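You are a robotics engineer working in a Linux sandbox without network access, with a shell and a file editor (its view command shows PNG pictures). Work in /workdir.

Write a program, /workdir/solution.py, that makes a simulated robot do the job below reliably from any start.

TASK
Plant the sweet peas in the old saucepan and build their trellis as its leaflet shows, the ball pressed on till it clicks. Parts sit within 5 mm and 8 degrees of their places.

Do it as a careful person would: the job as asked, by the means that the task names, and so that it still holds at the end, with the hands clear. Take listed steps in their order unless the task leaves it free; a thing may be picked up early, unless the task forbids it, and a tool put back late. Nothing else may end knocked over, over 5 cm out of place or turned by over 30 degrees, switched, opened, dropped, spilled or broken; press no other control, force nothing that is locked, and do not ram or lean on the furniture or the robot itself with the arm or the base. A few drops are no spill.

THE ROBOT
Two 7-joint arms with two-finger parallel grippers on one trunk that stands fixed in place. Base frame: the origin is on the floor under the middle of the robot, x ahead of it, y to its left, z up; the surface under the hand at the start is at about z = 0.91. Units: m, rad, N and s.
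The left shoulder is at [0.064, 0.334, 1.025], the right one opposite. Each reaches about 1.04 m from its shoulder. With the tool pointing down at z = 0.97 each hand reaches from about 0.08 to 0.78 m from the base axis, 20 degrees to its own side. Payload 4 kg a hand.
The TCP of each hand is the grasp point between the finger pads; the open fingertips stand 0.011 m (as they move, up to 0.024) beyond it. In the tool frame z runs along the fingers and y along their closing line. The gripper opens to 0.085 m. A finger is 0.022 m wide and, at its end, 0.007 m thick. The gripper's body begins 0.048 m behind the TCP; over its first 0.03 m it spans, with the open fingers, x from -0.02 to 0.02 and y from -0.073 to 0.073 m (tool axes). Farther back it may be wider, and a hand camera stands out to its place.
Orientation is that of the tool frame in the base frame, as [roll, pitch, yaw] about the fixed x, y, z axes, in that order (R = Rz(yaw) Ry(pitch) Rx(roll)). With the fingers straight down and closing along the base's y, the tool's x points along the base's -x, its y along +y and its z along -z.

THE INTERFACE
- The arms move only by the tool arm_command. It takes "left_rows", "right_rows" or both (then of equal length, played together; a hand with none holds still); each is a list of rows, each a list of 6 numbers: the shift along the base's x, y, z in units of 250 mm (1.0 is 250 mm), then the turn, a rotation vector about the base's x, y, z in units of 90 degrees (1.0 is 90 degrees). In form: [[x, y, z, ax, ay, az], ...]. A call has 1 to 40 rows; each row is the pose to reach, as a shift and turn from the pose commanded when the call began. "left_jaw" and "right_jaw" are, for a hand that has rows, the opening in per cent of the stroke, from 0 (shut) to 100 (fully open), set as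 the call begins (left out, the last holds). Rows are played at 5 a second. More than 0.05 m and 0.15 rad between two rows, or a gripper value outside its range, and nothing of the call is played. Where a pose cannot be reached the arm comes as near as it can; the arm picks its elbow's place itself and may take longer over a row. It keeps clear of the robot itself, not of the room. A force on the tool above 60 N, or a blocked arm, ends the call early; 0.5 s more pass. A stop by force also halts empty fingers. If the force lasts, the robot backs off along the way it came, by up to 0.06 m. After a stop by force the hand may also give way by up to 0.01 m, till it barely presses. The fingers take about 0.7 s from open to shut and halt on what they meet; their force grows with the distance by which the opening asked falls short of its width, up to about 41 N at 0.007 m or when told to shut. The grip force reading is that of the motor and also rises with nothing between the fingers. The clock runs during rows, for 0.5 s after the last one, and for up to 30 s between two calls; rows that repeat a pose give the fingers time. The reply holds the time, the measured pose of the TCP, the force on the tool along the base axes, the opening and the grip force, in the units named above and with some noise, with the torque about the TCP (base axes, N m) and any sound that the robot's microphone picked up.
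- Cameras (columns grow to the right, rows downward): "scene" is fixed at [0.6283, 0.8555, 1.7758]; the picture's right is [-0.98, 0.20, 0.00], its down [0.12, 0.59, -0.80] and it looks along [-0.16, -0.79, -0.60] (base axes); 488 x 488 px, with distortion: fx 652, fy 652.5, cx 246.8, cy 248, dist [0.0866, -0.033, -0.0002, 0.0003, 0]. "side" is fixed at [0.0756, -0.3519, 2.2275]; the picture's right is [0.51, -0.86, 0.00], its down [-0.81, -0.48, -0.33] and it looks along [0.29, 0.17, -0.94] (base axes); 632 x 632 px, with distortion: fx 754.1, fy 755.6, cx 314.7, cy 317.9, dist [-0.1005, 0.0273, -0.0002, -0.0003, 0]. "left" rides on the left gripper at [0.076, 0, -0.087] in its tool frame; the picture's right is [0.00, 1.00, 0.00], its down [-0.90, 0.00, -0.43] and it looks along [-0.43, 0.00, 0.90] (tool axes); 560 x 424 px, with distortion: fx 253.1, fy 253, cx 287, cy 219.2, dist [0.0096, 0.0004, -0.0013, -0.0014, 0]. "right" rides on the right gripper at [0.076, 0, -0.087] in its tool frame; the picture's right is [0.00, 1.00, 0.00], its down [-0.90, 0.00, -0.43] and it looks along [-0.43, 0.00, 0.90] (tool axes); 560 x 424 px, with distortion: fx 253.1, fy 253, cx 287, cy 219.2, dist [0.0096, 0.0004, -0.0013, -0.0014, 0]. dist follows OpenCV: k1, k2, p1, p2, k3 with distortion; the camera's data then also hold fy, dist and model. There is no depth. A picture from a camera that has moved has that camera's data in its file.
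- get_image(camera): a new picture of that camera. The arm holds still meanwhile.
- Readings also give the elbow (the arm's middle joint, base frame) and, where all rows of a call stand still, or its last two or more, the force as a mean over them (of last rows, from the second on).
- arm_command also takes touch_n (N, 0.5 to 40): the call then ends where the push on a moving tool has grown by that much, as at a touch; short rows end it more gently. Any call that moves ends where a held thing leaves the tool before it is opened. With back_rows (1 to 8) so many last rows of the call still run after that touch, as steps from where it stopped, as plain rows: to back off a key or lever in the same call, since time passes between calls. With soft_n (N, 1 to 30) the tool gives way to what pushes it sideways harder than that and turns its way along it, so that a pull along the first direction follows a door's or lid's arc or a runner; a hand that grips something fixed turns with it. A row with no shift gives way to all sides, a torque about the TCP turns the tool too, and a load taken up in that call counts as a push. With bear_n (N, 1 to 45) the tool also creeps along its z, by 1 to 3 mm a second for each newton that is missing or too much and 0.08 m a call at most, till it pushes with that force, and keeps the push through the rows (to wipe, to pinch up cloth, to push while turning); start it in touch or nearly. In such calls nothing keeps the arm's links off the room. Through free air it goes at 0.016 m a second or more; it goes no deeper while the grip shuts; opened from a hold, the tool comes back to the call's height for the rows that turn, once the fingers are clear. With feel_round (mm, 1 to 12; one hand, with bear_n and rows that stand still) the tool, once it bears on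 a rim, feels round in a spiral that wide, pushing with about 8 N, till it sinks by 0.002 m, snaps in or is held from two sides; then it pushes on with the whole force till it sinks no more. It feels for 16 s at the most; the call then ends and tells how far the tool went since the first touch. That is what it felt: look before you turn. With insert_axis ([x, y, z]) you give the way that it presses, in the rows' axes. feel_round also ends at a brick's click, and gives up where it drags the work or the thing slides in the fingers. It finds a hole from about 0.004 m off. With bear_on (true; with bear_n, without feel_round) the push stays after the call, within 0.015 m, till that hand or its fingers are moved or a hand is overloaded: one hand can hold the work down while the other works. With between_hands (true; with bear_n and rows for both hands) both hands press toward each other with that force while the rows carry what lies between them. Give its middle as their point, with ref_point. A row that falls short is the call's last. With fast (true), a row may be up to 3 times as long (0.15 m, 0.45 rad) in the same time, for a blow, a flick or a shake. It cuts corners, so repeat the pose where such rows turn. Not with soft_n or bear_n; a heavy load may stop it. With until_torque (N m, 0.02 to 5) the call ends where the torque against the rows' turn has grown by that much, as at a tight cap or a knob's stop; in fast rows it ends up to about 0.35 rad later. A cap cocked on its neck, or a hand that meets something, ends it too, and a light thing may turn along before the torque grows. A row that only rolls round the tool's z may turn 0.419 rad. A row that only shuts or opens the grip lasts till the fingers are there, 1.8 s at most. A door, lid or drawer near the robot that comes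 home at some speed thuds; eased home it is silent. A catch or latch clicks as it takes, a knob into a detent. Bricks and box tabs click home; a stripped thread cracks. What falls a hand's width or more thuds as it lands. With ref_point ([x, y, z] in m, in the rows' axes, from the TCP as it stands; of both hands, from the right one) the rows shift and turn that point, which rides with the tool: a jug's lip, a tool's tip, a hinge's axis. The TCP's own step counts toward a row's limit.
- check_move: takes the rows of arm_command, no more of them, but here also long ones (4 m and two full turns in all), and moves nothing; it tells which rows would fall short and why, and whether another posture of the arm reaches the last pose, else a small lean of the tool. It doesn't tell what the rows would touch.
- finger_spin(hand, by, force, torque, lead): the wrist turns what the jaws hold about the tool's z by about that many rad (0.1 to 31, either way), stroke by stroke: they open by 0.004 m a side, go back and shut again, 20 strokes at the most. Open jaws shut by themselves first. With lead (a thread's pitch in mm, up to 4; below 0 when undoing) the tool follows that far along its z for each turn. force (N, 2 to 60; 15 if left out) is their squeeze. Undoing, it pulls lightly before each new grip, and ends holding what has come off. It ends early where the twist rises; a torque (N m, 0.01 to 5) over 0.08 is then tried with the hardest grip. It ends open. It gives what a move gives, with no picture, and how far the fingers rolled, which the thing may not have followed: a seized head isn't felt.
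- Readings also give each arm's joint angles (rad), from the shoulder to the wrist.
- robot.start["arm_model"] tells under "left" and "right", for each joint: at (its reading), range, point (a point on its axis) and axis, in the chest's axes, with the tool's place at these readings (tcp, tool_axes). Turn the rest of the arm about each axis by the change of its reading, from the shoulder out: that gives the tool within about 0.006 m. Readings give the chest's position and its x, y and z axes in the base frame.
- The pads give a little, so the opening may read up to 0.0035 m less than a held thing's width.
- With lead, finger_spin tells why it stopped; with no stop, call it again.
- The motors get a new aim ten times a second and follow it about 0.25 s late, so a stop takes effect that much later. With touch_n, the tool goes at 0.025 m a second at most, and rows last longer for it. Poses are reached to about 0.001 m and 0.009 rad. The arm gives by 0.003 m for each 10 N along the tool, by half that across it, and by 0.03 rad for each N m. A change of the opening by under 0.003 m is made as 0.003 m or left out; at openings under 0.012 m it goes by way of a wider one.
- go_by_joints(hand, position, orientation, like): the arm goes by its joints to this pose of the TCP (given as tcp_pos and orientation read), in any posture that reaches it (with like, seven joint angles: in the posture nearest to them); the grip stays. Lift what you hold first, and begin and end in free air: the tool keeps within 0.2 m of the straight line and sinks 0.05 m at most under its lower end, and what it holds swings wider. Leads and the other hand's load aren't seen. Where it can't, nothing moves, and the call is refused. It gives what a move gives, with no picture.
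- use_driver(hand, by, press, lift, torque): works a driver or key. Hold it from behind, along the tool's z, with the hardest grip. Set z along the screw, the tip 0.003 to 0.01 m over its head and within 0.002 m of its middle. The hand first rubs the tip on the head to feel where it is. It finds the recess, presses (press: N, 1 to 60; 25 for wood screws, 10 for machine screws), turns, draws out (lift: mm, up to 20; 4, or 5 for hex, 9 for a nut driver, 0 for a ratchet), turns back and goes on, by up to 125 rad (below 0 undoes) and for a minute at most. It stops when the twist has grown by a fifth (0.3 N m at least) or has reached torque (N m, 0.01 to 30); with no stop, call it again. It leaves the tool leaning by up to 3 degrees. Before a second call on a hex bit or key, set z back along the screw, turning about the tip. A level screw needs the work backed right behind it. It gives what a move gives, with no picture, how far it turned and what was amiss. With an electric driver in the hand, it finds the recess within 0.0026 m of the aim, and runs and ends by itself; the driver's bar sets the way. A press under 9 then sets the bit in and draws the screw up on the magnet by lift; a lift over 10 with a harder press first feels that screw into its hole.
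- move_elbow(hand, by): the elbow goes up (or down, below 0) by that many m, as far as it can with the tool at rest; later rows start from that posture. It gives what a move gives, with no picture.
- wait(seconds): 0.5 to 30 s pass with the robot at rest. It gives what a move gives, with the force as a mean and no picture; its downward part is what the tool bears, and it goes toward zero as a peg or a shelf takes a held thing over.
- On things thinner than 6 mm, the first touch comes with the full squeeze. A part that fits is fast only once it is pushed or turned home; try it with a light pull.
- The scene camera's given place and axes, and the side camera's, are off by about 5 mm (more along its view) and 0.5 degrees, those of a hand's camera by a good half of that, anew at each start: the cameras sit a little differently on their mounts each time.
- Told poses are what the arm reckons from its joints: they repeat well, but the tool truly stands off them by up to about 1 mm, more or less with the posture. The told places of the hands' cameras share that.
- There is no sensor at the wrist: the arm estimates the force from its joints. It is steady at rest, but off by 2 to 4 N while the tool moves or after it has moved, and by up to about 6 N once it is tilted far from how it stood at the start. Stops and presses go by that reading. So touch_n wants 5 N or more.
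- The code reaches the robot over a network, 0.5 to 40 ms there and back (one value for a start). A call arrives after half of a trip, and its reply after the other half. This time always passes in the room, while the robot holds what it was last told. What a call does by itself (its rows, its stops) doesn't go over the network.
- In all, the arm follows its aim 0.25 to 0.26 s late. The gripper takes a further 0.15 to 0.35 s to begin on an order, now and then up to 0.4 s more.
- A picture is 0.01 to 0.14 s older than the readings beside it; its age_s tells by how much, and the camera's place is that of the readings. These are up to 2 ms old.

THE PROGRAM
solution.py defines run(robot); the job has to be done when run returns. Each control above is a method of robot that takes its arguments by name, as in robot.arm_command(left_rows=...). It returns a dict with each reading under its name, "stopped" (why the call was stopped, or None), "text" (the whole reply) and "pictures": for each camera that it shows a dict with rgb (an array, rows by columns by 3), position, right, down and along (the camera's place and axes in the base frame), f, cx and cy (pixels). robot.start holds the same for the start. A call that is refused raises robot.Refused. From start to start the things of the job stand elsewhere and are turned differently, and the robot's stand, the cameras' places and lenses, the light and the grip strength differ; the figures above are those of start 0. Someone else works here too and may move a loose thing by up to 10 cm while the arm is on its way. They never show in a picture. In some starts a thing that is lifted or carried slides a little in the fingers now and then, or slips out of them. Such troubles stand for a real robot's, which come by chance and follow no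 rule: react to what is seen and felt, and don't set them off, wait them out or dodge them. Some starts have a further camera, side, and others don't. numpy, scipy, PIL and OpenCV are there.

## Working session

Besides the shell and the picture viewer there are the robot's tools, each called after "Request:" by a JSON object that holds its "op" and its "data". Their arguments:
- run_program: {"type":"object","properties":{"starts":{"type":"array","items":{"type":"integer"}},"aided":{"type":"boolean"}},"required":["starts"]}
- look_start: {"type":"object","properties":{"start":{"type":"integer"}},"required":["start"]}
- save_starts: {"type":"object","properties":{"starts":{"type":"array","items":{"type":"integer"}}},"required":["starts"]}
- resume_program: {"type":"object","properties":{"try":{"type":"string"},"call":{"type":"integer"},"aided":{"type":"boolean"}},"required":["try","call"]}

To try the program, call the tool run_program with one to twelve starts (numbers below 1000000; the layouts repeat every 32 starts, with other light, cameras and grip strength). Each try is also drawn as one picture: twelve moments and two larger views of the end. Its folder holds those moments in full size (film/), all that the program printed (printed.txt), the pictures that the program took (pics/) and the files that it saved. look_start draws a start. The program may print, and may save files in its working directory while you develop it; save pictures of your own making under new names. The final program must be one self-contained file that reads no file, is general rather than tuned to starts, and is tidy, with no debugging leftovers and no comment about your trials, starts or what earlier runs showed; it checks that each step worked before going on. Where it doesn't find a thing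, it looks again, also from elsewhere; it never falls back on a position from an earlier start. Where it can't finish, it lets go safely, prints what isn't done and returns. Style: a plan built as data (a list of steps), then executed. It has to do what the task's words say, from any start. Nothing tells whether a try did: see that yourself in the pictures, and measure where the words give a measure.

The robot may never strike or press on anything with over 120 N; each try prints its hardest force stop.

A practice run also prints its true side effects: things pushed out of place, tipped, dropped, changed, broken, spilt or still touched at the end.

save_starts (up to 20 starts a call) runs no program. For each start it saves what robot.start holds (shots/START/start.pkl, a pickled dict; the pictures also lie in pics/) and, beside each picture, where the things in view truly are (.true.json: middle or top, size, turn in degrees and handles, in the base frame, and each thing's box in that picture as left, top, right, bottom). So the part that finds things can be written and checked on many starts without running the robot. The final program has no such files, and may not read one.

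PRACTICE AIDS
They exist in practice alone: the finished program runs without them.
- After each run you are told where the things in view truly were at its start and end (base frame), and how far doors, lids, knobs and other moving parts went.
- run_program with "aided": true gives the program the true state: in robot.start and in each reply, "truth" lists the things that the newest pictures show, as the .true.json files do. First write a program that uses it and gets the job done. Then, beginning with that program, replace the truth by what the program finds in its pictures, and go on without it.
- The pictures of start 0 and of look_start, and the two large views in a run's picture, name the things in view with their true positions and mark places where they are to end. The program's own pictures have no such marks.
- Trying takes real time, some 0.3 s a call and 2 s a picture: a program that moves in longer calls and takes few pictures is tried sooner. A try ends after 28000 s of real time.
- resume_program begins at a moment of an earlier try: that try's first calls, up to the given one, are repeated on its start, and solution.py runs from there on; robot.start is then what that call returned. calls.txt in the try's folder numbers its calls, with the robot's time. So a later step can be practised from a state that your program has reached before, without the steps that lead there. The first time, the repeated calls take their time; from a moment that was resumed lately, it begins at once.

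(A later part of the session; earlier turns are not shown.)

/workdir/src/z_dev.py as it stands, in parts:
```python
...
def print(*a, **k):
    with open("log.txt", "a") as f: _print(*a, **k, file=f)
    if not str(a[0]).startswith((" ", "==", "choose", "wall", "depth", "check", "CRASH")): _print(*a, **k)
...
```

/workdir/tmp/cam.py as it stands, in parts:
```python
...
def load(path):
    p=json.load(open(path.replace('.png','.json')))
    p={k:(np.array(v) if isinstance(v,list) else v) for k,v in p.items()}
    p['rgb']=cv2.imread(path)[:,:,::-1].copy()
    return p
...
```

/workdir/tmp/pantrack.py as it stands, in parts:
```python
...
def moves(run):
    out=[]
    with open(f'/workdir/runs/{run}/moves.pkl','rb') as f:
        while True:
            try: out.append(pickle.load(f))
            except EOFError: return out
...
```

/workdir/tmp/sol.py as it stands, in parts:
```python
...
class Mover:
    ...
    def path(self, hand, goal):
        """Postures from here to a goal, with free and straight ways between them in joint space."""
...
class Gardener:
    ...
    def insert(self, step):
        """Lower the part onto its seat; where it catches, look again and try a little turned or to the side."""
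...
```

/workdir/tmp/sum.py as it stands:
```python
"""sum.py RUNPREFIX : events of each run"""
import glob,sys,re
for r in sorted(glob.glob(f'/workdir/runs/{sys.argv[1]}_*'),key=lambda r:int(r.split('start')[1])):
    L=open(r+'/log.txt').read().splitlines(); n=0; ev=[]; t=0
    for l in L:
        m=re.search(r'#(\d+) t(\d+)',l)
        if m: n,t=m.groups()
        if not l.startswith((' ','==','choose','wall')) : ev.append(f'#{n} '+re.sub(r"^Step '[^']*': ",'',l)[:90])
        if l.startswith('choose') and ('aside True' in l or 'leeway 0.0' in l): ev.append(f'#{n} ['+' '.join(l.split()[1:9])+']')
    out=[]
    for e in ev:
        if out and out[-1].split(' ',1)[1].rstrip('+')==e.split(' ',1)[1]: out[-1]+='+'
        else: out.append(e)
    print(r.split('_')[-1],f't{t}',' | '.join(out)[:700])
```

Request:
{"op": "run_program", "data": {"starts": [99,128,129,130,132,133,134,135,136,139,140,143], "aided": true}}

```text
start 99: the program ran to its end; ended at 575 s after 424 calls; force stops 0; side effects: none; picture: runs/034_start99/film.png
truly, at the start (base frame, m): old red saucepan middle [0.502, -0.125, 0.962], turned -90.0 degrees; white trellis hoop middle [0.422, -0.47, 0.918], turned -4.0 degrees; sweet pea seedling middle [0.351, -0.118, 0.951], turned -86.0 degrees; blue trellis hoop middle [0.61, -0.015, 0.918], turned -85.0 degrees; sweet pea seedling middle [0.327, -0.217, 0.951], turned -157.0 degrees; beaded cane middle [0.592, -0.469, 1.06], turned -69.0 degrees; sweet pea label middle [0.61, -0.516, 0.962], turned -69.0 degrees; sweet pea seedling middle [0.36, -0.3, 0.951], turned -1.0 degrees; beaded cane middle [0.575, -0.423, 1.06], turned -69.0 degrees; beaded cane middle [0.557, -0.376, 1.06], turned -69.0 degrees; green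 trellis dome middle [0.447, 0.062, 0.948], turned -81.0 degrees; yellow ball finial middle [0.471, -0.323, 0.925], turned -20.0 degrees; cane rack middle [0.583, -0.446, 0.93], turned -69.0 degrees
truly, at the end (base frame, m): old red saucepan middle [0.502, -0.125, 0.962], turned -90.0 degrees; white trellis hoop middle [0.501, -0.192, 1.156], turned 150.0 degrees; sweet pea seedling middle [0.523, -0.157, 0.991], turned -96.0 degrees; blue trellis hoop middle [0.506, -0.189, 1.083], turned -90.0 degrees; sweet pea seedling middle [0.523, -0.225, 0.991], turned 172.0 degrees; beaded cane middle [0.47, -0.245, 1.07], turned -45.0 degrees; sweet pea label middle [0.439, -0.226, 0.998], turned -90.0 degrees; sweet pea seedling middle [0.462, -0.192, 0.991], turned 8.0 degrees; beaded cane middle [0.47, -0.134, 1.07], turned -30.0 degrees; beaded cane middle [0.566, -0.19, 1.07], turned -45.0 degrees; green trellis dome middle [0.518, -0.189, 1.237], turned -91.0 degrees; yellow ball finial middle [0.502, -0.189, 1.283], turned -104.0 degrees
All steps are done.

start 128: the program ran to its end; ended at 613 s after 447 calls; force stops 0; side effects: none; picture: runs/034_start128/film.png
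truly, at the start (base frame, m): old red saucepan middle [0.496, -0.034, 0.962], turned -85.0 degrees; white trellis hoop middle [0.315, -0.343, 0.918], turned 177.0 degrees; sweet pea seedling middle [0.304, -0.021, 0.951], turned -93.0 degrees; blue trellis hoop middle [0.561, 0.131, 0.918], turned -73.0 degrees; sweet pea seedling middle [0.334, -0.111, 0.951], turned -55.0 degrees; beaded cane middle [0.477, -0.391, 1.06], turned -77.0 degrees; sweet pea label middle [0.487, -0.44, 0.962], turned -78.0 degrees; sweet pea seedling middle [0.33, -0.203, 0.951], turned -175.0 degrees; beaded cane middle [0.466, -0.342, 1.06], turned -77.0 degrees; beaded cane middle [0.455, -0.293, 1.06], turned -77.0 degrees; green trellis dome middle [0.34, 0.119, 0.948], turned -83.0 degrees; yellow ball finial middle [0.265, -0.224, 0.925], turned -154.0 degrees; cane rack middle [0.471, -0.366, 0.93], turned -78.0 degrees; trellis leaflet middle [0.766, -0.06, 1.043], turned -90.0 degrees; small pink saucer middle [0.602, 0.33, 0.919], turned -90.0 degrees; bare succulent middle [0.722, 0.27, 0.945], turned -90.0 degrees
truly, at the end (base frame, m): old red saucepan middle [0.496, -0.034, 0.962], turned -85.0 degrees; white trellis hoop middle [0.504, -0.099, 1.156], turned -85.0 degrees; sweet pea seedling middle [0.46, -0.101, 0.991], turned -119.0 degrees; blue trellis hoop middle [0.504, -0.1, 1.083], turned -86.0 degrees; sweet pea seedling middle [0.518, -0.063, 0.991], turned -69.0 degrees; beaded cane middle [0.474, -0.157, 1.07], turned -56.0 degrees; sweet pea label middle [0.441, -0.141, 0.998], turned -84.0 degrees; sweet pea seedling middle [0.526, -0.131, 0.991], turned -169.0 degrees; beaded cane middle [0.465, -0.047, 1.07], turned -25.0 degrees; beaded cane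 middle [0.565, -0.094, 1.07], turned -39.0 degrees; green trellis dome middle [0.495, -0.114, 1.237], turned 155.0 degrees; yellow ball finial middle [0.501, -0.099, 1.283], turned -170.0 degrees
All steps are done.

start 129: the program ran to its end; ended at 650 s after 466 calls; force stops 0; side effects: none; picture: runs/034_start129/film.png
truly, at the start (base frame, m): old red saucepan middle [0.509, -0.08, 0.962], turned -91.0 degrees; white trellis hoop middle [0.411, -0.407, 0.918], turned 79.0 degrees; sweet pea seedling middle [0.357, -0.07, 0.951], turned -90.0 degrees; blue trellis hoop middle [0.629, 0.061, 0.918], turned -92.0 degrees; sweet pea seedling middle [0.338, -0.134, 0.951], turned -82.0 degrees; beaded cane middle [0.569, -0.445, 1.06], turned -87.0 degrees; sweet pea label middle [0.572, -0.494, 0.962], turned -87.0 degrees; sweet pea seedling middle [0.362, -0.271, 0.951], turned -3.0 degrees; beaded cane middle [0.566, -0.395, 1.06], turned -87.0 degrees; beaded cane middle [0.564, -0.345, 1.06], turned -87.0 degrees; green trellis dome middle [0.472, 0.115, 0.948], turned -86.0 degrees; yellow ball finial middle [0.455, -0.285, 0.925], turned 39.0 degrees; cane rack middle [0.567, -0.42, 0.93], turned -87.0 degrees; trellis leaflet middle [0.816, -0.11, 1.043], turned -90.0 degrees
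truly, at the end (base frame, m): old red saucepan middle [0.509, -0.08, 0.962], turned -91.0 degrees; white trellis hoop middle [0.508, -0.147, 1.156], turned 149.0 degrees; sweet pea seedling middle [0.529, -0.109, 0.991], turned -113.0 degrees; blue trellis hoop middle [0.506, -0.149, 1.083], turned 149.0 degrees; sweet pea seedling middle [0.528, -0.179, 0.991], turned -94.0 degrees; beaded cane middle [0.476, -0.201, 1.07], turned -60.0 degrees; sweet pea label middle [0.444, -0.181, 0.997], turned -90.0 degrees; sweet pea seedling middle [0.467, -0.144, 0.991], turned 3.0 degrees; beaded cane middle [0.477, -0.09, 1.07], turned -46.0 degrees; beaded cane middle [0.573, -0.146, 1.07], turned -61.0 degrees; green trellis dome middle [0.501, -0.159, 1.237], turned 149.0 degrees; yellow ball finial middle [0.509, -0.145, 1.283], turned -180.0 degrees
The dome is not where it was; looking for it.
All steps are done.

start 130: the program ran to its end; ended at 631 s after 436 calls; force stops 0; side effects: none; picture: runs/034_start130/film.png
truly, at the start (base frame, m): old red saucepan middle [0.468, -0.031, 0.962], turned -92.0 degrees; white trellis hoop middle [0.357, -0.374, 0.918], turned -70.0 degrees; sweet pea seedling middle [0.618, -0.161, 0.951], turned -65.0 degrees; blue trellis hoop middle [0.564, 0.101, 0.918], turned -106.0 degrees; sweet pea seedling middle [0.297, -0.08, 0.951], turned -115.0 degrees; beaded cane middle [0.537, -0.377, 1.06], turned -90.0 degrees; sweet pea label middle [0.537, -0.427, 0.962], turned -90.0 degrees; sweet pea seedling middle [0.3, -0.202, 0.951], turned -102.0 degrees; beaded cane middle [0.538, -0.327, 1.06], turned -90.0 degrees; beaded cane middle [0.538, -0.277, 1.06], turned -90.0 degrees;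 green trellis dome middle [0.356, 0.114, 0.948], turned -91.0 degrees; yellow ball finial middle [0.409, -0.24, 0.925], turned 96.0 degrees; cane rack middle [0.537, -0.352, 0.93], turned -90.0 degrees; small pink saucer middle [0.602, 0.33, 0.919], turned -90.0 degrees
truly, at the end (base frame, m): old red saucepan middle [0.468, -0.031, 0.962], turned -92.0 degrees; white trellis hoop middle [0.465, -0.094, 1.156], turned 28.0 degrees; sweet pea seedling middle [0.488, -0.063, 0.991], turned -57.0 degrees; blue trellis hoop middle [0.47, -0.096, 1.083], turned -92.0 degrees; sweet pea seedling middle [0.485, -0.129, 0.991], turned -124.0 degrees; beaded cane middle [0.432, -0.15, 1.07], turned -77.0 degrees; sweet pea label middle [0.401, -0.129, 0.997], turned -94.0 degrees; sweet pea seedling middle [0.426, -0.096, 0.991], turned -92.0 degrees; beaded cane middle [0.436, -0.039, 1.07], turned -32.0 degrees; beaded cane middle [0.53, -0.098, 1.07], turned -62.0 degrees; green trellis dome middle [0.458, -0.109, 1.237], turned 149.0 degrees; yellow ball finial middle [0.466, -0.095, 1.283], turned -132.0 degrees
All steps are done.

start 132: the program ran to its end; ended at 579 s after 433 calls; force stops 0; side effects: none; picture: runs/034_start132/film.png
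truly, at the start (base frame, m): old red saucepan middle [0.502, -0.025, 0.962], turned -90.0 degrees; white trellis hoop middle [0.411, -0.374, 0.918], turned 11.0 degrees; sweet pea seedling middle [0.357, -0.02, 0.951], turned -90.0 degrees; blue trellis hoop middle [0.597, 0.168, 0.918], turned -96.0 degrees; sweet pea seedling middle [0.372, -0.155, 0.951], turned 88.0 degrees; beaded cane middle [0.586, -0.364, 1.06], turned -113.0 degrees; sweet pea label middle [0.567, -0.41, 0.962], turned -113.0 degrees; sweet pea seedling middle [0.419, -0.232, 0.951], turned 21.0 degrees; beaded cane middle [0.606, -0.318, 1.06], turned -113.0 degrees; beaded cane middle [0.625, -0.272, 1.06], turned -113.0 degrees; green trellis dome middle [0.382, 0.136, 0.948], turned -90.0 degrees; yellow ball finial middle [0.359, -0.095, 0.925], turned -4.0 degrees
truly, at the end (base frame, m): old red saucepan middle [0.502, -0.025, 0.962], turned -90.0 degrees; white trellis hoop middle [0.501, -0.092, 1.156], turned 150.0 degrees; sweet pea seedling middle [0.521, -0.124, 0.991], turned -111.0 degrees; blue trellis hoop middle [0.504, -0.091, 1.083], turned -90.0 degrees; sweet pea seedling middle [0.522, -0.054, 0.991], turned 95.0 degrees; beaded cane middle [0.47, -0.146, 1.07], turned -90.0 degrees; sweet pea label middle [0.439, -0.126, 0.998], turned -91.0 degrees; sweet pea seedling middle [0.463, -0.09, 0.991], turned 44.0 degrees; beaded cane middle [0.47, -0.035, 1.07], turned -60.0 degrees; beaded cane middle [0.566, -0.09, 1.07], turned -91.0 degrees; green trellis dome middle [0.518, -0.089, 1.237], turned -90.0 degrees; yellow ball finial middle [0.502, -0.089, 1.283], turned -158.0 degrees
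Step 'set the dome on the canes': the dome has slid in the fingers.
All steps are done.

start 133: the program ran to its end; ended at 671 s after 501 calls; force stops 0; side effects: none; picture: runs/034_start133/film.png
truly, at the start (base frame, m): old red saucepan middle [0.452, -0.025, 0.962], turned -90.0 degrees; white trellis hoop middle [0.312, -0.413, 0.918], turned 140.0 degrees; sweet pea seedling middle [0.317, -0.019, 0.951], turned -56.0 degrees; blue trellis hoop middle [0.545, 0.13, 0.918], turned -92.0 degrees; sweet pea seedling middle [0.433, -0.223, 0.951], turned -115.0 degrees; beaded cane middle [0.544, -0.367, 1.06], turned -97.0 degrees; sweet pea label middle [0.538, -0.417, 0.962], turned -97.0 degrees; sweet pea seedling middle [0.279, -0.164, 0.951], turned 176.0 degrees; beaded cane middle [0.55, -0.318, 1.06], turned -97.0 degrees; beaded cane middle [0.556, -0.268, 1.06], turned -97.0 degrees; green trellis dome middle [0.338, 0.099, 0.948], turned -89.0 degrees; yellow ball finial middle [0.453, -0.29, 0.925], turned -161.0 degrees; cane rack middle [0.547, -0.343, 0.93], turned -97.0 degrees; trellis leaflet middle [0.766, -0.06, 1.043], turned -90.0 degrees; small pink saucer middle [0.602, 0.33, 0.919], turned -90.0 degrees; bare succulent middle [0.722, 0.27, 0.945], turned -90.0 degrees
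truly, at the end (base frame, m): old red saucepan middle [0.45, -0.025, 0.962], turned -89.0 degrees; white trellis hoop middle [0.453, -0.091, 1.156], turned -89.0 degrees; sweet pea seedling middle [0.471, -0.126, 0.991], turned -88.0 degrees; blue trellis hoop middle [0.454, -0.091, 1.083], turned -89.0 degrees; sweet pea seedling middle [0.469, -0.055, 0.991], turned -92.0 degrees; beaded cane middle [0.42, -0.147, 1.07], turned -74.0 degrees; sweet pea label middle [0.388, -0.128, 0.998], turned -89.0 degrees; sweet pea seedling middle [0.412, -0.092, 0.991], turned -179.0 degrees; beaded cane middle [0.418, -0.036, 1.07], turned -47.0 degrees; beaded cane middle [0.515, -0.089, 1.07], turned -74.0 degrees; green trellis dome middle [0.443, -0.104, 1.237], turned 151.0 degrees; yellow ball finial middle [0.451, -0.09, 1.283], turned -117.0 degrees
The ball is not where it was; looking for it.
All steps are done.

start 134: the program ran to its end; ended at 613 s after 449 calls; force stops 0; side effects: none; picture: runs/034_start134/film.png
truly, at the start (base frame, m): old red saucepan middle [0.521, -0.037, 0.962], turned -88.0 degrees; white trellis hoop middle [0.436, -0.335, 0.918], turned -87.0 degrees; sweet pea seedling middle [0.357, -0.02, 0.951], turned -90.0 degrees; blue trellis hoop middle [0.604, 0.101, 0.918], turned -105.0 degrees; sweet pea seedling middle [0.677, -0.155, 0.951], turned -80.0 degrees; beaded cane middle [0.581, -0.374, 1.06], turned -94.0 degrees; sweet pea label middle [0.578, -0.424, 0.962], turned -94.0 degrees; sweet pea seedling middle [0.382, -0.104, 0.951], turned 51.0 degrees; beaded cane middle [0.585, -0.324, 1.06], turned -94.0 degrees; beaded cane middle [0.588, -0.274, 1.06], turned -94.0 degrees;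 green trellis dome middle [0.428, 0.161, 0.948], turned -74.0 degrees; yellow ball finial middle [0.358, -0.451, 0.925], turned 19.0 degrees; cane rack middle [0.583, -0.349, 0.93], turned -94.0 degrees
truly, at the end (base frame, m): old red saucepan middle [0.521, -0.037, 0.962], turned -88.0 degrees; white trellis hoop middle [0.523, -0.104, 1.156], turned 152.0 degrees; sweet pea seedling middle [0.485, -0.103, 0.991], turned -106.0 degrees; blue trellis hoop middle [0.527, -0.101, 1.083], turned -87.0 degrees; sweet pea seedling middle [0.544, -0.134, 0.991], turned -78.0 degrees; beaded cane middle [0.494, -0.159, 1.07], turned -58.0 degrees; sweet pea label middle [0.461, -0.14, 0.998], turned -92.0 degrees; sweet pea seedling middle [0.543, -0.067, 0.991], turned 44.0 degrees; beaded cane middle [0.49, -0.048, 1.07], turned -57.0 degrees; beaded cane middle [0.588, -0.1, 1.07], turned -74.0 degrees; green trellis dome middle [0.539, -0.102, 1.237], turned -88.0 degrees; yellow ball finial middle [0.523, -0.103, 1.283], turned -159.0 degrees
All steps are done.

start 135: the program ran to its end; ended at 577 s after 432 calls; force stops 0; side effects: none; picture: runs/034_start135/film.png
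truly, at the start (base frame, m): old red saucepan middle [0.452, -0.075, 0.962], turned -90.0 degrees; white trellis hoop middle [0.37, -0.473, 0.918], turned -152.0 degrees; sweet pea seedling middle [0.262, -0.102, 0.951], turned 3.0 degrees; blue trellis hoop middle [0.533, 0.095, 0.918], turned -93.0 degrees; sweet pea seedling middle [0.318, -0.198, 0.951], turned 66.0 degrees; beaded cane middle [0.543, -0.433, 1.06], turned -102.0 degrees; sweet pea label middle [0.532, -0.481, 0.962], turned -102.0 degrees; sweet pea seedling middle [0.445, -0.326, 0.951], turned -46.0 degrees; beaded cane middle [0.553, -0.384, 1.06], turned -102.0 degrees; beaded cane middle [0.564, -0.335, 1.06], turned -102.0 degrees; green trellis dome middle [0.365, 0.106, 0.948], turned -103.0 degrees; yellow ball finial middle [0.581, -0.119, 0.925], turned 66.0 degrees; trellis leaflet middle [0.766, -0.11, 1.043], turned -90.0 degrees; cane rack middle [0.548, -0.408, 0.93], turned -102.0 degrees; small pink saucer middle [0.602, 0.28, 0.919], turned -90.0 degrees; bare succulent middle [0.722, 0.22, 0.945], turned -90.0 degrees
truly, at the end (base frame, m): old red saucepan middle [0.452, -0.075, 0.962], turned -90.0 degrees; white trellis hoop middle [0.454, -0.14, 1.156], turned -90.0 degrees; sweet pea seedling middle [0.412, -0.14, 0.991], turned -26.0 degrees; blue trellis hoop middle [0.455, -0.14, 1.083], turned -90.0 degrees; sweet pea seedling middle [0.472, -0.106, 0.991], turned 78.0 degrees; beaded cane middle [0.42, -0.196, 1.07], turned -75.0 degrees; sweet pea label middle [0.388, -0.177, 0.998], turned -90.0 degrees; sweet pea seedling middle [0.473, -0.176, 0.991], turned -15.0 degrees; beaded cane middle [0.42, -0.085, 1.07], turned -60.0 degrees; beaded cane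 middle [0.516, -0.14, 1.07], turned -75.0 degrees; green trellis dome middle [0.467, -0.14, 1.237], turned -90.0 degrees; yellow ball finial middle [0.451, -0.14, 1.283], turned -155.0 degrees; trellis leaflet middle [0.766, -0.11, 1.043], turned -90.0 degrees
All steps are done.

start 136: the program ran to its end; ended at 586 s after 428 calls; force stops 0; side effects: none; picture: runs/034_start136/film.png
truly, at the start (base frame, m): old red saucepan middle [0.502, -0.025, 0.962], turned -90.0 degrees; white trellis hoop middle [0.407, -0.336, 0.918], turned 80.0 degrees; sweet pea seedling middle [0.357, -0.02, 0.951], turned -90.0 degrees; blue trellis hoop middle [0.568, 0.167, 0.918], turned -67.0 degrees; sweet pea seedling middle [0.345, -0.165, 0.951], turned -44.0 degrees; beaded cane middle [0.596, -0.355, 1.06], turned -86.0 degrees; sweet pea label middle [0.599, -0.405, 0.962], turned -86.0 degrees; sweet pea seedling middle [0.639, -0.152, 0.951], turned 47.0 degrees; beaded cane middle [0.592, -0.305, 1.06], turned -86.0 degrees; beaded cane middle [0.589, -0.255, 1.06], turned -86.0 degrees; green trellis dome middle [0.4, 0.087, 0.948], turned -89.0 degrees; yellow ball finial middle [0.354, -0.097, 0.925], turned -170.0 degrees; cane rack middle [0.594, -0.33, 0.93], turned -86.0 degrees
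truly, at the end (base frame, m): old red saucepan middle [0.502, -0.025, 0.962], turned -90.0 degrees; white trellis hoop middle [0.501, -0.092, 1.156], turned 150.0 degrees; sweet pea seedling middle [0.523, -0.124, 0.991], turned -113.0 degrees; blue trellis hoop middle [0.505, -0.092, 1.083], turned -90.0 degrees; sweet pea seedling middle [0.462, -0.09, 0.991], turned -46.0 degrees; beaded cane middle [0.47, -0.146, 1.07], turned -75.0 degrees; sweet pea label middle [0.437, -0.126, 0.998], turned -90.0 degrees; sweet pea seedling middle [0.523, -0.055, 0.991], turned 60.0 degrees; beaded cane middle [0.47, -0.035, 1.07], turned -45.0 degrees; beaded cane middle [0.566, -0.09, 1.07], turned -60.0 degrees; green trellis dome middle [0.518, -0.091, 1.237], turned -90.0 degrees; yellow ball finial middle [0.502, -0.091, 1.283], turned 170.0 degrees
All steps are done.

start 139: the program ran to its end; ended at 659 s after 472 calls; force stops 0; side effects: none; picture: runs/034_start139/film.png
truly, at the start (base frame, m): old red saucepan middle [0.402, -0.125, 0.962], turned -90.0 degrees; white trellis hoop middle [0.337, -0.485, 0.918], turned -12.0 degrees; sweet pea seedling middle [0.251, -0.115, 0.951], turned -86.0 degrees; blue trellis hoop middle [0.48, 0.048, 0.918], turned -76.0 degrees; sweet pea seedling middle [0.555, -0.248, 0.951], turned 23.0 degrees; beaded cane middle [0.546, -0.431, 1.06], turned -90.0 degrees; sweet pea label middle [0.546, -0.481, 0.962], turned -90.0 degrees; sweet pea seedling middle [0.322, -0.332, 0.951], turned 78.0 degrees; beaded cane middle [0.547, -0.381, 1.06], turned -90.0 degrees; beaded cane middle [0.547, -0.331, 1.06], turned -90.0 degrees; green trellis dome middle [0.296, -0.01, 0.948], turned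 -92.0 degrees; yellow ball finial middle [0.571, -0.539, 0.925], turned -5.0 degrees; trellis leaflet middle [0.716, -0.16, 1.043], turned -90.0 degrees; small pink saucer middle [0.552, 0.23, 0.919], turned -90.0 degrees; bare succulent middle [0.672, 0.17, 0.945], turned -90.0 degrees
truly, at the end (base frame, m): old red saucepan middle [0.402, -0.125, 0.962], turned -90.0 degrees; white trellis hoop middle [0.401, -0.192, 1.156], turned 150.0 degrees; sweet pea seedling middle [0.364, -0.19, 0.991], turned -100.0 degrees; blue trellis hoop middle [0.406, -0.191, 1.083], turned -90.0 degrees; sweet pea seedling middle [0.421, -0.225, 0.991], turned 23.0 degrees; beaded cane middle [0.37, -0.246, 1.07], turned -44.0 degrees; sweet pea label middle [0.339, -0.227, 0.997], turned -90.0 degrees; sweet pea seedling middle [0.42, -0.156, 0.991], turned 118.0 degrees; beaded cane middle [0.37, -0.135, 1.07], turned -45.0 degrees; beaded cane middle [0.466, -0.19, 1.07], turned -61.0 degrees; green trellis dome middle [0.393, -0.204, 1.237], turned 150.0 degrees; yellow ball finial middle [0.402, -0.19, 1.283], turned -93.0 degrees
All steps are done.

start 140: the program ran to its end; ended at 611 s after 462 calls; force stops 0; side effects: none; picture: runs/034_start140/film.png
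truly, at the start (base frame, m): old red saucepan middle [0.452, -0.025, 0.962], turned -90.0 degrees; white trellis hoop middle [0.367, -0.377, 0.918], turned -83.0 degrees; sweet pea seedling middle [0.312, -0.04, 0.951], turned -112.0 degrees; blue trellis hoop middle [0.521, 0.141, 0.918], turned -69.0 degrees; sweet pea seedling middle [0.419, -0.221, 0.951], turned -100.0 degrees; beaded cane middle [0.536, -0.337, 1.06], turned -110.0 degrees; sweet pea label middle [0.519, -0.384, 0.962], turned -110.0 degrees; sweet pea seedling middle [0.283, -0.134, 0.951], turned 1.0 degrees; beaded cane middle [0.553, -0.29, 1.06], turned -110.0 degrees; beaded cane middle [0.57, -0.243, 1.06], turned -110.0 degrees; green trellis dome middle [0.34, 0.129, 0.948], turned -84.0 degrees; yellow ball finial middle [0.273, -0.224, 0.925], turned -155.0 degrees; cane rack middle [0.545, -0.314, 0.93], turned -110.0 degrees; small pink saucer middle [0.602, 0.33, 0.919], turned -90.0 degrees
truly, at the end (base frame, m): old red saucepan middle [0.452, -0.025, 0.962], turned -90.0 degrees; white trellis hoop middle [0.454, -0.09, 1.156], turned -90.0 degrees; sweet pea seedling middle [0.47, -0.124, 0.991], turned -134.0 degrees; blue trellis hoop middle [0.454, -0.091, 1.083], turned -89.0 degrees; sweet pea seedling middle [0.472, -0.057, 0.991], turned -82.0 degrees; beaded cane middle [0.42, -0.145, 1.07], turned -91.0 degrees; sweet pea label middle [0.388, -0.126, 0.997], turned -90.0 degrees; sweet pea seedling middle [0.413, -0.09, 0.991], turned 0.0 degrees; beaded cane middle [0.42, -0.034, 1.07], turned -45.0 degrees; beaded cane middle [0.516, -0.09, 1.07], turned -90.0 degrees; green trellis dome middle [0.445, -0.103, 1.237], turned 149.0 degrees; yellow ball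 finial middle [0.453, -0.089, 1.283], turned -133.0 degrees
The white hoop has slipped out of the fingers.
Step 'slide on the white hoop': the white hoop has slid in the fingers.
Step 'set the dome on the canes': the dome has slid in the fingers.
All steps are done.

start 143: the program ran to its end; ended at 560 s after 431 calls; force stops 0; side effects: none; picture: runs/034_start143/film.png
truly, at the start (base frame, m): old red saucepan middle [0.476, -0.077, 0.962], turned -91.0 degrees; white trellis hoop middle [0.34, -0.435, 0.918], turned -164.0 degrees; sweet pea seedling middle [0.293, -0.07, 0.951], turned -93.0 degrees; blue trellis hoop middle [0.529, 0.117, 0.918], turned -103.0 degrees; sweet pea seedling middle [0.331, -0.273, 0.951], turned -63.0 degrees; beaded cane middle [0.554, -0.423, 1.06], turned -121.0 degrees; sweet pea label middle [0.528, -0.466, 0.962], turned -121.0 degrees; sweet pea seedling middle [0.614, -0.214, 0.951], turned -168.0 degrees; beaded cane middle [0.579, -0.38, 1.06], turned -121.0 degrees; beaded cane middle [0.605, -0.337, 1.06], turned -121.0 degrees; green trellis dome middle [0.347, 0.06, 0.948], turned -95.0 degrees; yellow ball finial middle [0.265, -0.288, 0.925], turned -99.0 degrees; trellis leaflet middle [0.766, -0.11, 1.043], turned -90.0 degrees; cane rack middle [0.567, -0.401, 0.93], turned -121.0 degrees; small pink saucer middle [0.602, 0.28, 0.919], turned -90.0 degrees; bare succulent middle [0.722, 0.22, 0.945], turned -90.0 degrees
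truly, at the end (base frame, m): old red saucepan middle [0.476, -0.077, 0.962], turned -91.0 degrees; white trellis hoop middle [0.477, -0.142, 1.156], turned -91.0 degrees; sweet pea seedling middle [0.433, -0.14, 0.991], turned -121.0 degrees; blue trellis hoop middle [0.477, -0.143, 1.083], turned -90.0 degrees; sweet pea seedling middle [0.493, -0.176, 0.991], turned -51.0 degrees; beaded cane middle [0.442, -0.197, 1.07], turned -102.0 degrees; sweet pea label middle [0.411, -0.177, 0.997], turned -91.0 degrees; sweet pea seedling middle [0.495, -0.108, 0.991], turned -149.0 degrees; beaded cane middle [0.444, -0.086, 1.07], turned -75.0 degrees; beaded cane middle [0.539, -0.143, 1.07], turned -91.0 degrees; green trellis dome middle [0.49, -0.142, 1.237], turned -91.0 degrees; yellow ball finial middle [0.474, -0.142, 1.283], turned -170.0 degrees
All steps are done.
```

```bash
cd /workdir; python tmp/sum.py 034; grep -H "SLOW\|REFUSED\|blocked\|no path\|qerr" runs/034*/log.txt | cut -c6-200 | head -30; grep -c . runs/034_start133/log.txt
```

```text
start99 t573 #421 All steps are done.
start128 t611 #153 [label right aside False leeway 0.004 w 0.016] | #443 All steps are done.
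start129 t648 #297 [blue hoop right aside False leeway 0.002 w] | #384 The dome is not where it was; looking for it. | #463 All steps are done.
start130 t629 #283 [blue hoop left aside False leeway 0.002 w] | #433 All steps are done.
start132 t577 #367 the dome has slid in the fingers. | #430 All steps are done.
start133 t668 #455 The ball is not where it was; looking for it. | #498 All steps are done.
start134 t610 #445 All steps are done.
start135 t574 #428 All steps are done.
start136 t583 #425 All steps are done.
start139 t657 #409 [ball right aside True leeway 0 w 0.0395] | #469 All steps are done.
start140 t608 #326 The white hoop has slipped out of the fingers. | #349 the white hoop has slid in the fingers. | #399 the dome has slid in the fingers. | #459 All steps are done.
start143 t558 #428 All steps are done.
034_start128/log.txt:  #36 t57 r go_  p[ 0.522  -0.1025  1.1384] F[-0.3  1.  -0.7] w0.0852 g0   SLOW 0.7 cpu 0.0
034_start128/log.txt:  #38 t60 r go_  p[ 0.4935 -0.1101  1.1426] F[-1.   0.2  0.1] w0.0852 g0   SLOW 0.7 cpu 0.6
034_start128/log.txt:  REFUSED 174 go_by_joints it found no way there; nothing moved {'position': [0.545, -0.229, 1.326], 'orientation': [-2.792, 1.446, -3.015], 'like': [-0.382, -0.196, -0.9, 1.
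034_start128/log.txt:  #297 t388 l go_  p[0.5494 0.1138 1.0282] F[ 2.6 -0.7 -2.3] w0.0384 g0   SLOW 0.7 cpu 0.0
034_start128/log.txt:  #304 t399 r go_  p[ 0.3307 -0.2997  1.1202] F[-4.  -2.1  0.6] w0.0145 g0   SLOW 0.7 cpu 0.4
034_start128/log.txt:  #313 t408 l go_  p[ 0.5625 -0.0778  1.2775] F[ 3.2 -1.2 -2.2] w0.0240 g25   SLOW 0.7 cpu 0.1
034_start128/log.txt:  #343 t463 l go_  p[0.5596 0.0753 1.1282] F[ 1.8  0.  -2.6] w0.0308 g0   SLOW 0.8 cpu 0.3
034_start130/log.txt:  #10 t12 r go_  p[ 0.4052 -0.3683  1.2631] F[ 1.4  0.7 -0.5] w0.0853 g0  qerr 0.24
034_start130/log.txt:  #35 t62 r go_  p[ 0.474  -0.245   1.2068] F[ 1.1 -0.5 -1.3] w0.0853 g0   SLOW 0.7 cpu 0.0
034_start130/log.txt:  #38 t68 r go_  p[ 0.4138 -0.1123  1.1211] F[ 1.4  0.3 -2. ] w0.0853 g0   SLOW 0.7 cpu 0.6
034_start130/log.txt:  #46 t84 r go_  p[ 0.3586 -0.1459  1.0604] F[ 0.9  0.  -1.7] w0.0853 g0  qerr 0.29
034_start130/log.txt:  #47 t86 r go_  p[ 0.3813 -0.1053  1.1009] F[ 1.6 -1.  -1.4] w0.0853 g0  qerr 0.43
034_start130/log.txt:  #96 t162 r go_  p[ 0.484  -0.1305  1.1068] F[-1.9  0.4 -2.1] w0.0380 g27   SLOW 0.8 cpu 0.1
034_start130/log.txt:  #150 t227 r go_  p[ 0.4344 -0.1749  1.1003] F[-0.7  2.2 -1.3] w0.0299 g0  qerr 0.25
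034_start132/log.txt:  #37 t64 r go_  p[ 0.5248 -0.0919  1.1379] F[-0.5 -0.1 -1.8] w0.0851 g0   SLOW 0.7 cpu 0.0
034_start132/log.txt:  #48 t84 r go_  p[ 0.3967 -0.1366  1.062 ] F[ 0.6 -0.6 -1. ] w0.0851 g0  qerr 0.25
034_start132/log.txt:  #101 t162 r go_  p[ 0.521  -0.1252  1.1066] F[ 0.7 -0.2 -2.2] w0.0380 g34   SLOW 0.7 cpu 0.1
034_start132/log.txt:  #256 t335 r go_  p[ 0.532  -0.2464  1.209 ] F[-2.   0.1 -0.7] w0.0076 g35   SLOW 0.8 cpu 0.4
034_start132/log.txt:  #364 t498 r go_  p[ 0.36   -0.0348  1.32  ] F[-0.3 -0.3 -2. ] w0.0069 g34  qerr 0.23
034_start132/log.txt:  #366 t501 r go_  p[ 0.478  -0.1297  1.3123] F[ 0.1 -0.4 -2.4] w0.0069 g34  qerr 0.23 SLOW 0.8 cpu 0.1
034_start132/log.txt:  #374 t511 r go_  p[ 0.4775 -0.1288  1.3091] F[ 0.1 -1.6 -1.9] w0.0069 g35  qerr 0.22
034_start132/log.txt:  #398 t544 r go_  p[0.3639 0.0573 1.0506] F[-0.1 -1.5 -1.3] w0.0439 g0   SLOW 0.7 cpu 0.0
034_start134/log.txt:  #11 t14 r go_  p[ 0.405  -0.3679  1.2633] F[-0.6 -2.1  2.3] w0.0853 g0  qerr 0.24
034_start134/log.txt:  #32 t58 r go_  p[ 0.4996 -0.2526  1.2118] F[-0.1 -0.3  1.7] w0.0853 g0   SLOW 0.7 cpu 0.7
034_start134/log.txt:  #38 t68 r go_  p[ 0.5246 -0.1167  1.1345] F[-0.9 -1.6  2.2] w0.0853 g0   SLOW 0.8 cpu 0.0
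034_start134/log.txt:  #103 t172 l go_  p[0.583  0.0064 1.0392] F[ 2.9 -0.4  2.2] w0.0853 g0   SLOW 0.8 cpu 0.7
034_start134/log.txt:  REFUSED 174 go_by_joints it found no way there; nothing moved {'position': [0.619, -0.176, 1.241], 'orientation': [2.736, 1.126, 2.724], 'like': [0.995, 0.006, 0.516, 1.832
034_start134/log.txt:  #217 t298 r go_  p[ 0.5761 -0.1011  1.2359] F[-1.  -2.2  3.2] w0.0075 g39   SLOW 0.7 cpu 0.1
034_start134/log.txt:  #219 t302 l go_  p[0.5488 0.041  1.0392] F[ 4.5 -0.8  1.5] w0.0853 g0   SLOW 0.8 cpu 0.7
034_start134/log.txt:  #236 t321 r go_  p[ 0.5513 -0.1991  1.1312] F[ 1.  -1.7  1.9] w0.0224 g0   SLOW 0.8 cpu 0.0
641
```

View /workdir/runs/034_start140/film.png

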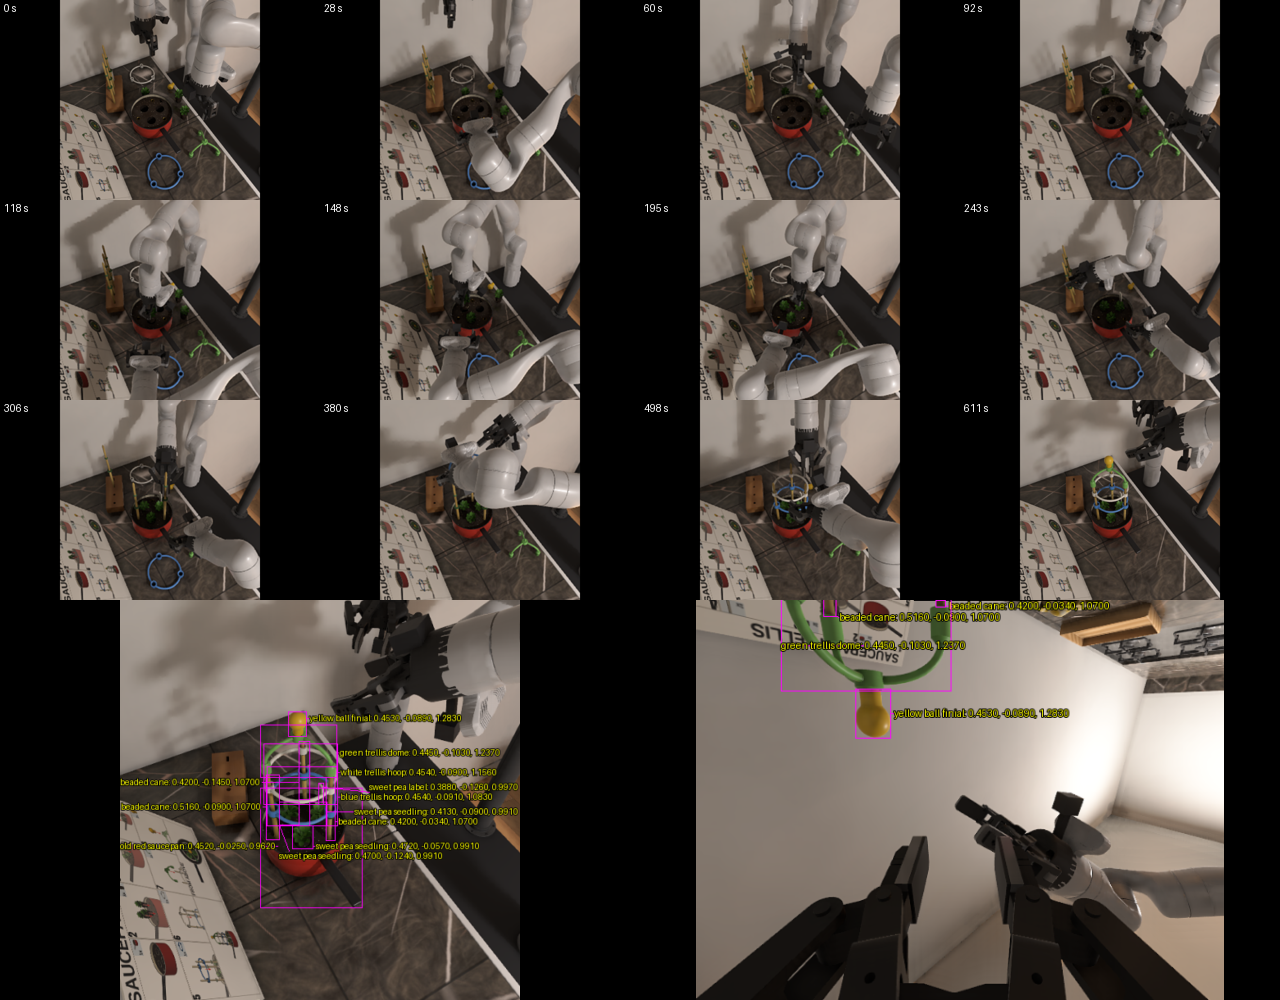

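```bash
cd /workdir; grep -H "SLOW [1-9]" runs/034*/log.txt | cut -c6-200 | head; cat tmp/pantrack.py; python tmp/pantrack.py runs/034_start133 saucepan | tail -8; for r in runs/034*; do python - <<E
import pickle,numpy as np
f=open("$r/moves.pkl","rb"); m=[]
try:
    while 1: m.append(pickle.load(f))
except EOFError: pass
big=[(n,name,h[0],round(float(np.linalg.norm(o[h+'_wrist_force'])),0)) for n,name,k,o in m for h in ('left','right') if h+'_wrist_force' in o and np.linalg.norm(o[h+'_wrist_force'])>13 and name!='get_image']
print("$r"[9:],big[:12])
E
done
```

```text
import pickle,sys,numpy as np
def moves(run):
    out=[]
    with open(f'/workdir/runs/{run}/moves.pkl','rb') as f:
        while True:
            try: out.append(pickle.load(f))
            except EOFError: return out
if __name__=='__main__':
    last={}
    for n,name,k,r in moves(sys.argv[1]):
        tr=r.get('truth')
        if not tr or name!='get_image': continue
        for t in (tr['things'] if isinstance(tr,dict) else tr):
            if any(w in t['name'] for w in sys.argv[2].split(',')):
                v=np.r_[t['centre'],t['yaw']/1000]; key=t['name']
                if key not in last or np.abs(v-last[key][0]).max()>0.0025: print(n,'since',last.get(key,(0,0))[1],key,t['centre'],t['yaw'],t['tilt'])
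                last[key]=(v,n)
start128 []
start129 []
start130 []
start132 []
start133 []
start134 []
start135 []
start136 []
start139 []
start140 []
start143 []
start99 []Traceback (most recent call last):
  File "/workdir/tmp/pantrack.py", line 10, in <module>
    for n,name,k,r in moves(sys.argv[1]):
                      ~~~~~^^^^^^^^^^^^^
  File "/workdir/tmp/pantrack.py", line 4, in moves
    with open(f'/workdir/runs/{run}/moves.pkl','rb') as f:
         ~~~~^^^^^^^^^^^^^^^^^^^^^^^^^^^^^^^^^^^^^^^
FileNotFoundError: [Errno 2] No such file or directory: '/workdir/runs/runs/034_start133/moves.pkl'
```

```bash
cd /workdir; python - <<'E'
import sys; sys.path.insert(0,'tmp')
from pantrack import moves
import numpy as np
last=None
for n,name,k,r in moves('034_start133'):
    tr=r.get('truth')
    if not tr or name!='get_image': continue
    for t in (tr['things'] if isinstance(tr,dict) else tr):
        if 'saucepan' in t['name']:
            v=(tuple(t['centre']),t['yaw'])
            if last is None or v!=last[0]: print(n,last and last[1],v)
            last=(v,n)
E
grep -n "^==\|^choose" runs/034_start133/log.txt | cut -c1-150
```

```text
1 None ((0.452, -0.025, 0.962), -90.0)
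251 248 ((0.451, -0.025, 0.962), -90.0)
288 283 ((0.45, -0.025, 0.962), -89.0)
15:== survey done at call 54 t 94 cpu 26
16:choose seedling 3 right aside False leeway 0 w 0.038 tilt 0 az 0 above 0 at [ 0.4337 -0.2239  0.91  ]
51:== seedling 3 done at call 88 t 144 cpu 30
52:choose seedling 1 right aside False leeway 0 w 0.038 tilt 0 az 0 above 0 at [ 0.3174 -0.0198  0.91  ]
86:== seedling 1 done at call 117 t 176 cpu 34
87:choose seedling 2 right aside False leeway 0 w 0.038 tilt 0 az 0 above 0 at [ 0.2792 -0.165   0.91  ]
121:== seedling 2 done at call 147 t 209 cpu 39
122:choose label right aside False leeway 0 w 0.016 tilt 44 az 0 above 0 at [ 0.5388 -0.4173  0.9151]
160:== label done at call 188 t 267 cpu 44
161:choose cane 3 right aside False leeway 0 w 0.008 tilt 60 az 0 above 0 at [ 0.5566 -0.2679  0.9151]
202:== cane 3 done at call 218 t 302 cpu 47
203:choose cane 2 right aside False leeway 0 w 0.008 tilt 60 az 0 above 0 at [ 0.5504 -0.3166  0.9151]
354:== cane 2 done at call 303 t 390 cpu 58
355:choose cane 1 right aside False leeway 0 w 0.008 tilt 45 az 0 above 0 at [ 0.543  -0.3665  0.9152]
396:== cane 1 done at call 334 t 428 cpu 62
397:choose blue hoop left aside False leeway 0 w 0.0244 tilt 50 az -90 above 1 at [0.5406 0.1306 0.9099]
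471:== blue hoop done at call 371 t 483 cpu 72
472:choose white hoop right aside False leeway 0 w 0.0186 tilt 50 az 90 above 1 at [ 0.3143 -0.4121  0.9097]
542:== white hoop done at call 410 t 547 cpu 84
543:choose dome left aside False leeway 0 w 0.007 tilt 45 az 180 above 0 at [0.3211 0.0982 0.91  ]
594:== dome done at call 454 t 606 cpu 92
595:choose ball right aside False leeway 0 w 0.03 tilt 75 az 0 above 0 at [ 0.4723 -0.2926  0.925 ]
600:choose ball right aside False leeway 0 w 0.03 tilt 60 az 0 above 1 at [ 0.4353 -0.2958  0.925 ]
603:choose ball right aside False leeway 0 w 0.03 tilt 75 az 0 above 1 at [ 0.4335 -0.2986  0.925 ]
640:== ball done at call 500 t 668 cpu 105
```

```bash
cd /workdir; sed -n 203,354p runs/034_start133/log.txt | grep -v "mates\|fit " | cut -c1-190
```

```text
choose cane 2 right aside False leeway 0 w 0.008 tilt 60 az 0 above 0 at [ 0.5504 -0.3166  0.9151]
  #219 t304 r arm jaw=26 p[ 0.4659 -0.0921  1.138 ] F[ 1.3 -1.8  1.6] w0.0224 g0  
  #226 t314 r arm touch=8 p[ 0.5379 -0.3177  1.1052] F[ 1.3 -2.   0.9] w0.0224 g0  
  #227 t315 r arm jaw=0 p[ 0.5378 -0.3177  1.1052] F[ 1.2 -1.8  1.2] w0.0076 g28  
  #235 t323 l arm jaw=100 p[0.4778 0.0524 1.0389] F[-1.4 -1.7 -1.8] w0.0853 g0  
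  grip #239 moved 2.5 mytilt 0 cane 2: err[-0.6 2.4 0.4] true z[1.046, 1.336] tilt 1 yaw -45.0 (mine -45.0)
  grip #242 moved 1.4 mytilt 0 cane 2: err[-0.9 2.4 1.2] true z[0.995, 1.285] tilt 0 yaw -45.0 (mine -44.9)
  #244 t334 r arm touch=6 p[ 0.4107 -0.0458  1.1678] F[ 0.9 -0.1  0.9] w0.0076 g29  
  #245 t337 r arm touch=6 p[ 0.4116 -0.0454  1.1221] F[ 2.5 -0.1 -1.6] w0.0076 g28 stopped in row 14 (right hand): TOUCH 
  #246 t338 r arm touch=6 p[ 0.4115 -0.0456  1.122 ] F[ 0.1 -1.2  0.1] w0.0076 g29 stopped in row 3 (right hand): TOUCH 
  grip #248 moved 1.4 mytilt 0 cane 2: err[-1.4 -0.0 1.7] true z[0.932, 1.222] tilt 1 yaw -45.0 (mine -44.9)
  grip #252 moved 2.5 mytilt 1 cane 2: err[-0.4 1.9 1.2] true z[0.994, 1.285] tilt 1 yaw -45.0 (mine -45.0)
  grip #255 moved 0.6 mytilt 0 cane 2: err[-0.6 2.0 1.1] true z[0.995, 1.285] tilt 1 yaw -45.0 (mine -45.1)
  grip #258 moved 0.6 mytilt 0 cane 2: err[-1.0 2.3 1.3] true z[0.994, 1.284] tilt 0 yaw -45.0 (mine -45.4)
  #260 t348 r arm touch=6 p[ 0.4113 -0.047   1.1751] F[ 2.2 -1.5  3.4] w0.0076 g28 stopped in row 6 (right hand): TOUCH 
  #261 t350 r arm touch=6 p[ 0.4114 -0.0473  1.1751] F[ 2.  -0.1  3.8] w0.0076 g29 stopped in row 4 (right hand): TOUCH 
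  grip #263 moved 1.4 mytilt 0 cane 2: err[-0.6 2.0 0.9] true z[0.985, 1.275] tilt 0 yaw -45.0 (mine -45.7)
  grip #267 moved 1.9 mytilt 1 cane 2: err[-0.2 2.1 1.3] true z[0.994, 1.285] tilt 0 yaw -45.0 (mine -45.6)
  grip #270 moved 1.3 mytilt 1 cane 2: err[-0.7 1.9 1.4] true z[0.994, 1.285] tilt 1 yaw -45.0 (mine -45.8)
  #272 t357 r arm touch=6 p[ 0.4121 -0.0462  1.1665] F[1.4 0.4 1.9] w0.0076 g29  
  #273 t360 r arm touch=6 p[ 0.4124 -0.0465  1.1263] F[ 2.4  1.9 -0.7] w0.0076 g29 stopped in row 12 (right hand): TOUCH 
  #274 t361 r arm touch=6 p[ 0.4129 -0.0466  1.1257] F[-0.4  0.7  0.2] w0.0076 g29 stopped in row 3 (right hand): TOUCH 
  grip #276 moved 2.7 mytilt 1 cane 2: err[-1.4 0.1 2.0] true z[0.935, 1.226] tilt 1 yaw -45.0 (mine -46.0)
  grip #280 moved 2.3 mytilt 1 cane 2: err[-0.4 1.7 1.3] true z[0.994, 1.285] tilt 1 yaw -45.0 (mine -45.6)
  grip #283 moved 0.4 mytilt 0 cane 2: err[-0.6 2.6 0.8] true z[0.994, 1.284] tilt 1 yaw -46.0 (mine -46.3)
  #285 t370 r arm touch=6 p[ 0.4109 -0.0461  1.1673] F[ 1.3 -0.3  0.8] w0.0076 g28  
  #286 t373 r arm touch=6 p[ 0.4115 -0.0466  1.1369] F[ 1.6 -1.1  1.4] w0.0076 g29 stopped in row 10 (right hand): TOUCH 
  #287 t374 r arm touch=6 p[ 0.4108 -0.0475  1.1361] F[ 0.3 -0.2  0.4] w0.0076 g29 stopped in row 3 (right hand): TOUCH 
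  grip #289 moved 3.4 mytilt 1 cane 2: err[-1.4 0.9 2.2] true z[0.945, 1.236] tilt 1 yaw -47.0 (mine -47.1)
  grip #293 moved 2.1 mytilt 1 cane 2: err[-0.8 1.7 0.9] true z[0.994, 1.284] tilt 1 yaw -47.0 (mine -47.2)
  #295 t382 r arm touch=6 p[ 0.4105 -0.0441  1.1676] F[ 0.9 -0.8  2.3] w0.0076 g28  
  #296 t385 r arm touch=6 p[ 0.4112 -0.0451  1.1152] F[ 0.  -0.4  7.1] w0.0076 g29  
  grip #298 moved 3.9 mytilt 1 cane 2: err[-0.9 0.6 1.4] true z[0.925, 1.215] tilt 0 yaw -47.0 (mine -47.5)
  #300 t387 r arm jaw=17 p[ 0.4112 -0.0452  1.1144] F[ 1.1 -0.9  1.5] w0.0144 g0  
  #301 t390 r arm touch=8 p[ 0.3916 -0.0789  1.1366] F[ 1.6 -0.8  0.9] w0.0144 g0  
   True cane 2: err[-1.0 -0.7 1.6] true z[0.925, 1.215] tilt 0 yaw -47.0 (mine -47.1)
== cane 2 done at call 303 t 390 cpu 58
```

```bash
cd /workdir; python - <<'E'
import glob,re
from collections import defaultdict
d=defaultdict(list)
for r in sorted(glob.glob('runs/03[04]_*')+glob.glob('runs/024_*')):
    L=open(r+'/log.txt').read().splitlines(); cur=None; last=0
    for l in L:
        if l.startswith('choose'): 
            if cur is None: cur=0
        if 'touch=6' in l and 'TOUCH' in l and cur is not None: cur+=1
        m=re.match(r'== (\D+?)( \d)? done at call (\d+)',l)
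        if m:
            n=int(m[3])
            if m[1]!='survey': d[m[1]].append((n-last,cur,r[5:]))
            last=n; cur=None
for k,v in d.items():
    v.sort(key=lambda x:-x[0]); print(k,len(v),'median',v[len(v)//2][0],[(a,b,c.replace('_start','/')) for a,b,c in v[:7]])
E
```

```text
seedling 105 median 31 [(41, 0, '034/143'), (40, 0, '034/129'), (39, 0, '024/35'), (38, 0, '030/69'), (37, 0, '024/38'), (36, 0, '024/45'), (36, 0, '030/41')]
label 35 median 35 [(205, 32, '024/38'), (52, 5, '030/70'), (52, 3, '034/134'), (47, 2, '034/129'), (47, 2, '034/130'), (42, 1, '034/128'), (42, 2, '034/99')]
cane 102 median 30 [(85, 8, '034/133'), (61, 8, '030/71'), (51, 5, '030/74'), (45, 8, '030/69'), (43, 2, '024/46'), (39, 0, '034/139'), (39, 0, '034/140')]
blue hoop 34 median 35 [(44, 2, '034/129'), (43, 1, '034/99'), (39, 0, '030/43'), (38, 1, '030/71'), (37, 0, '030/70'), (37, 1, '034/133'), (37, 0, '034/143')]
white hoop 36 median 35 [(57, 0, '024/44'), (53, 0, '024/46'), (46, 0, '030/65'), (43, 0, '034/139'), (41, 0, '034/130'), (41, 0, '034/134'), (40, 0, '034/129')]
dome 34 median 35 [(50, 0, '034/140'), (49, 0, '034/129'), (45, 0, '034/132'), (44, 0, '024/45'), (44, 0, '034/133'), (41, 0, '034/135'), (40, 1, '024/39')]
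ball 38 median 33 [(131, 0, '030/34'), (130, 2, '030/34'), (128, 1, '030/34'), (127, 0, '030/34'), (50, 2, '024/39'), (46, 0, '034/133'), (41, 0, '034/132')]
```

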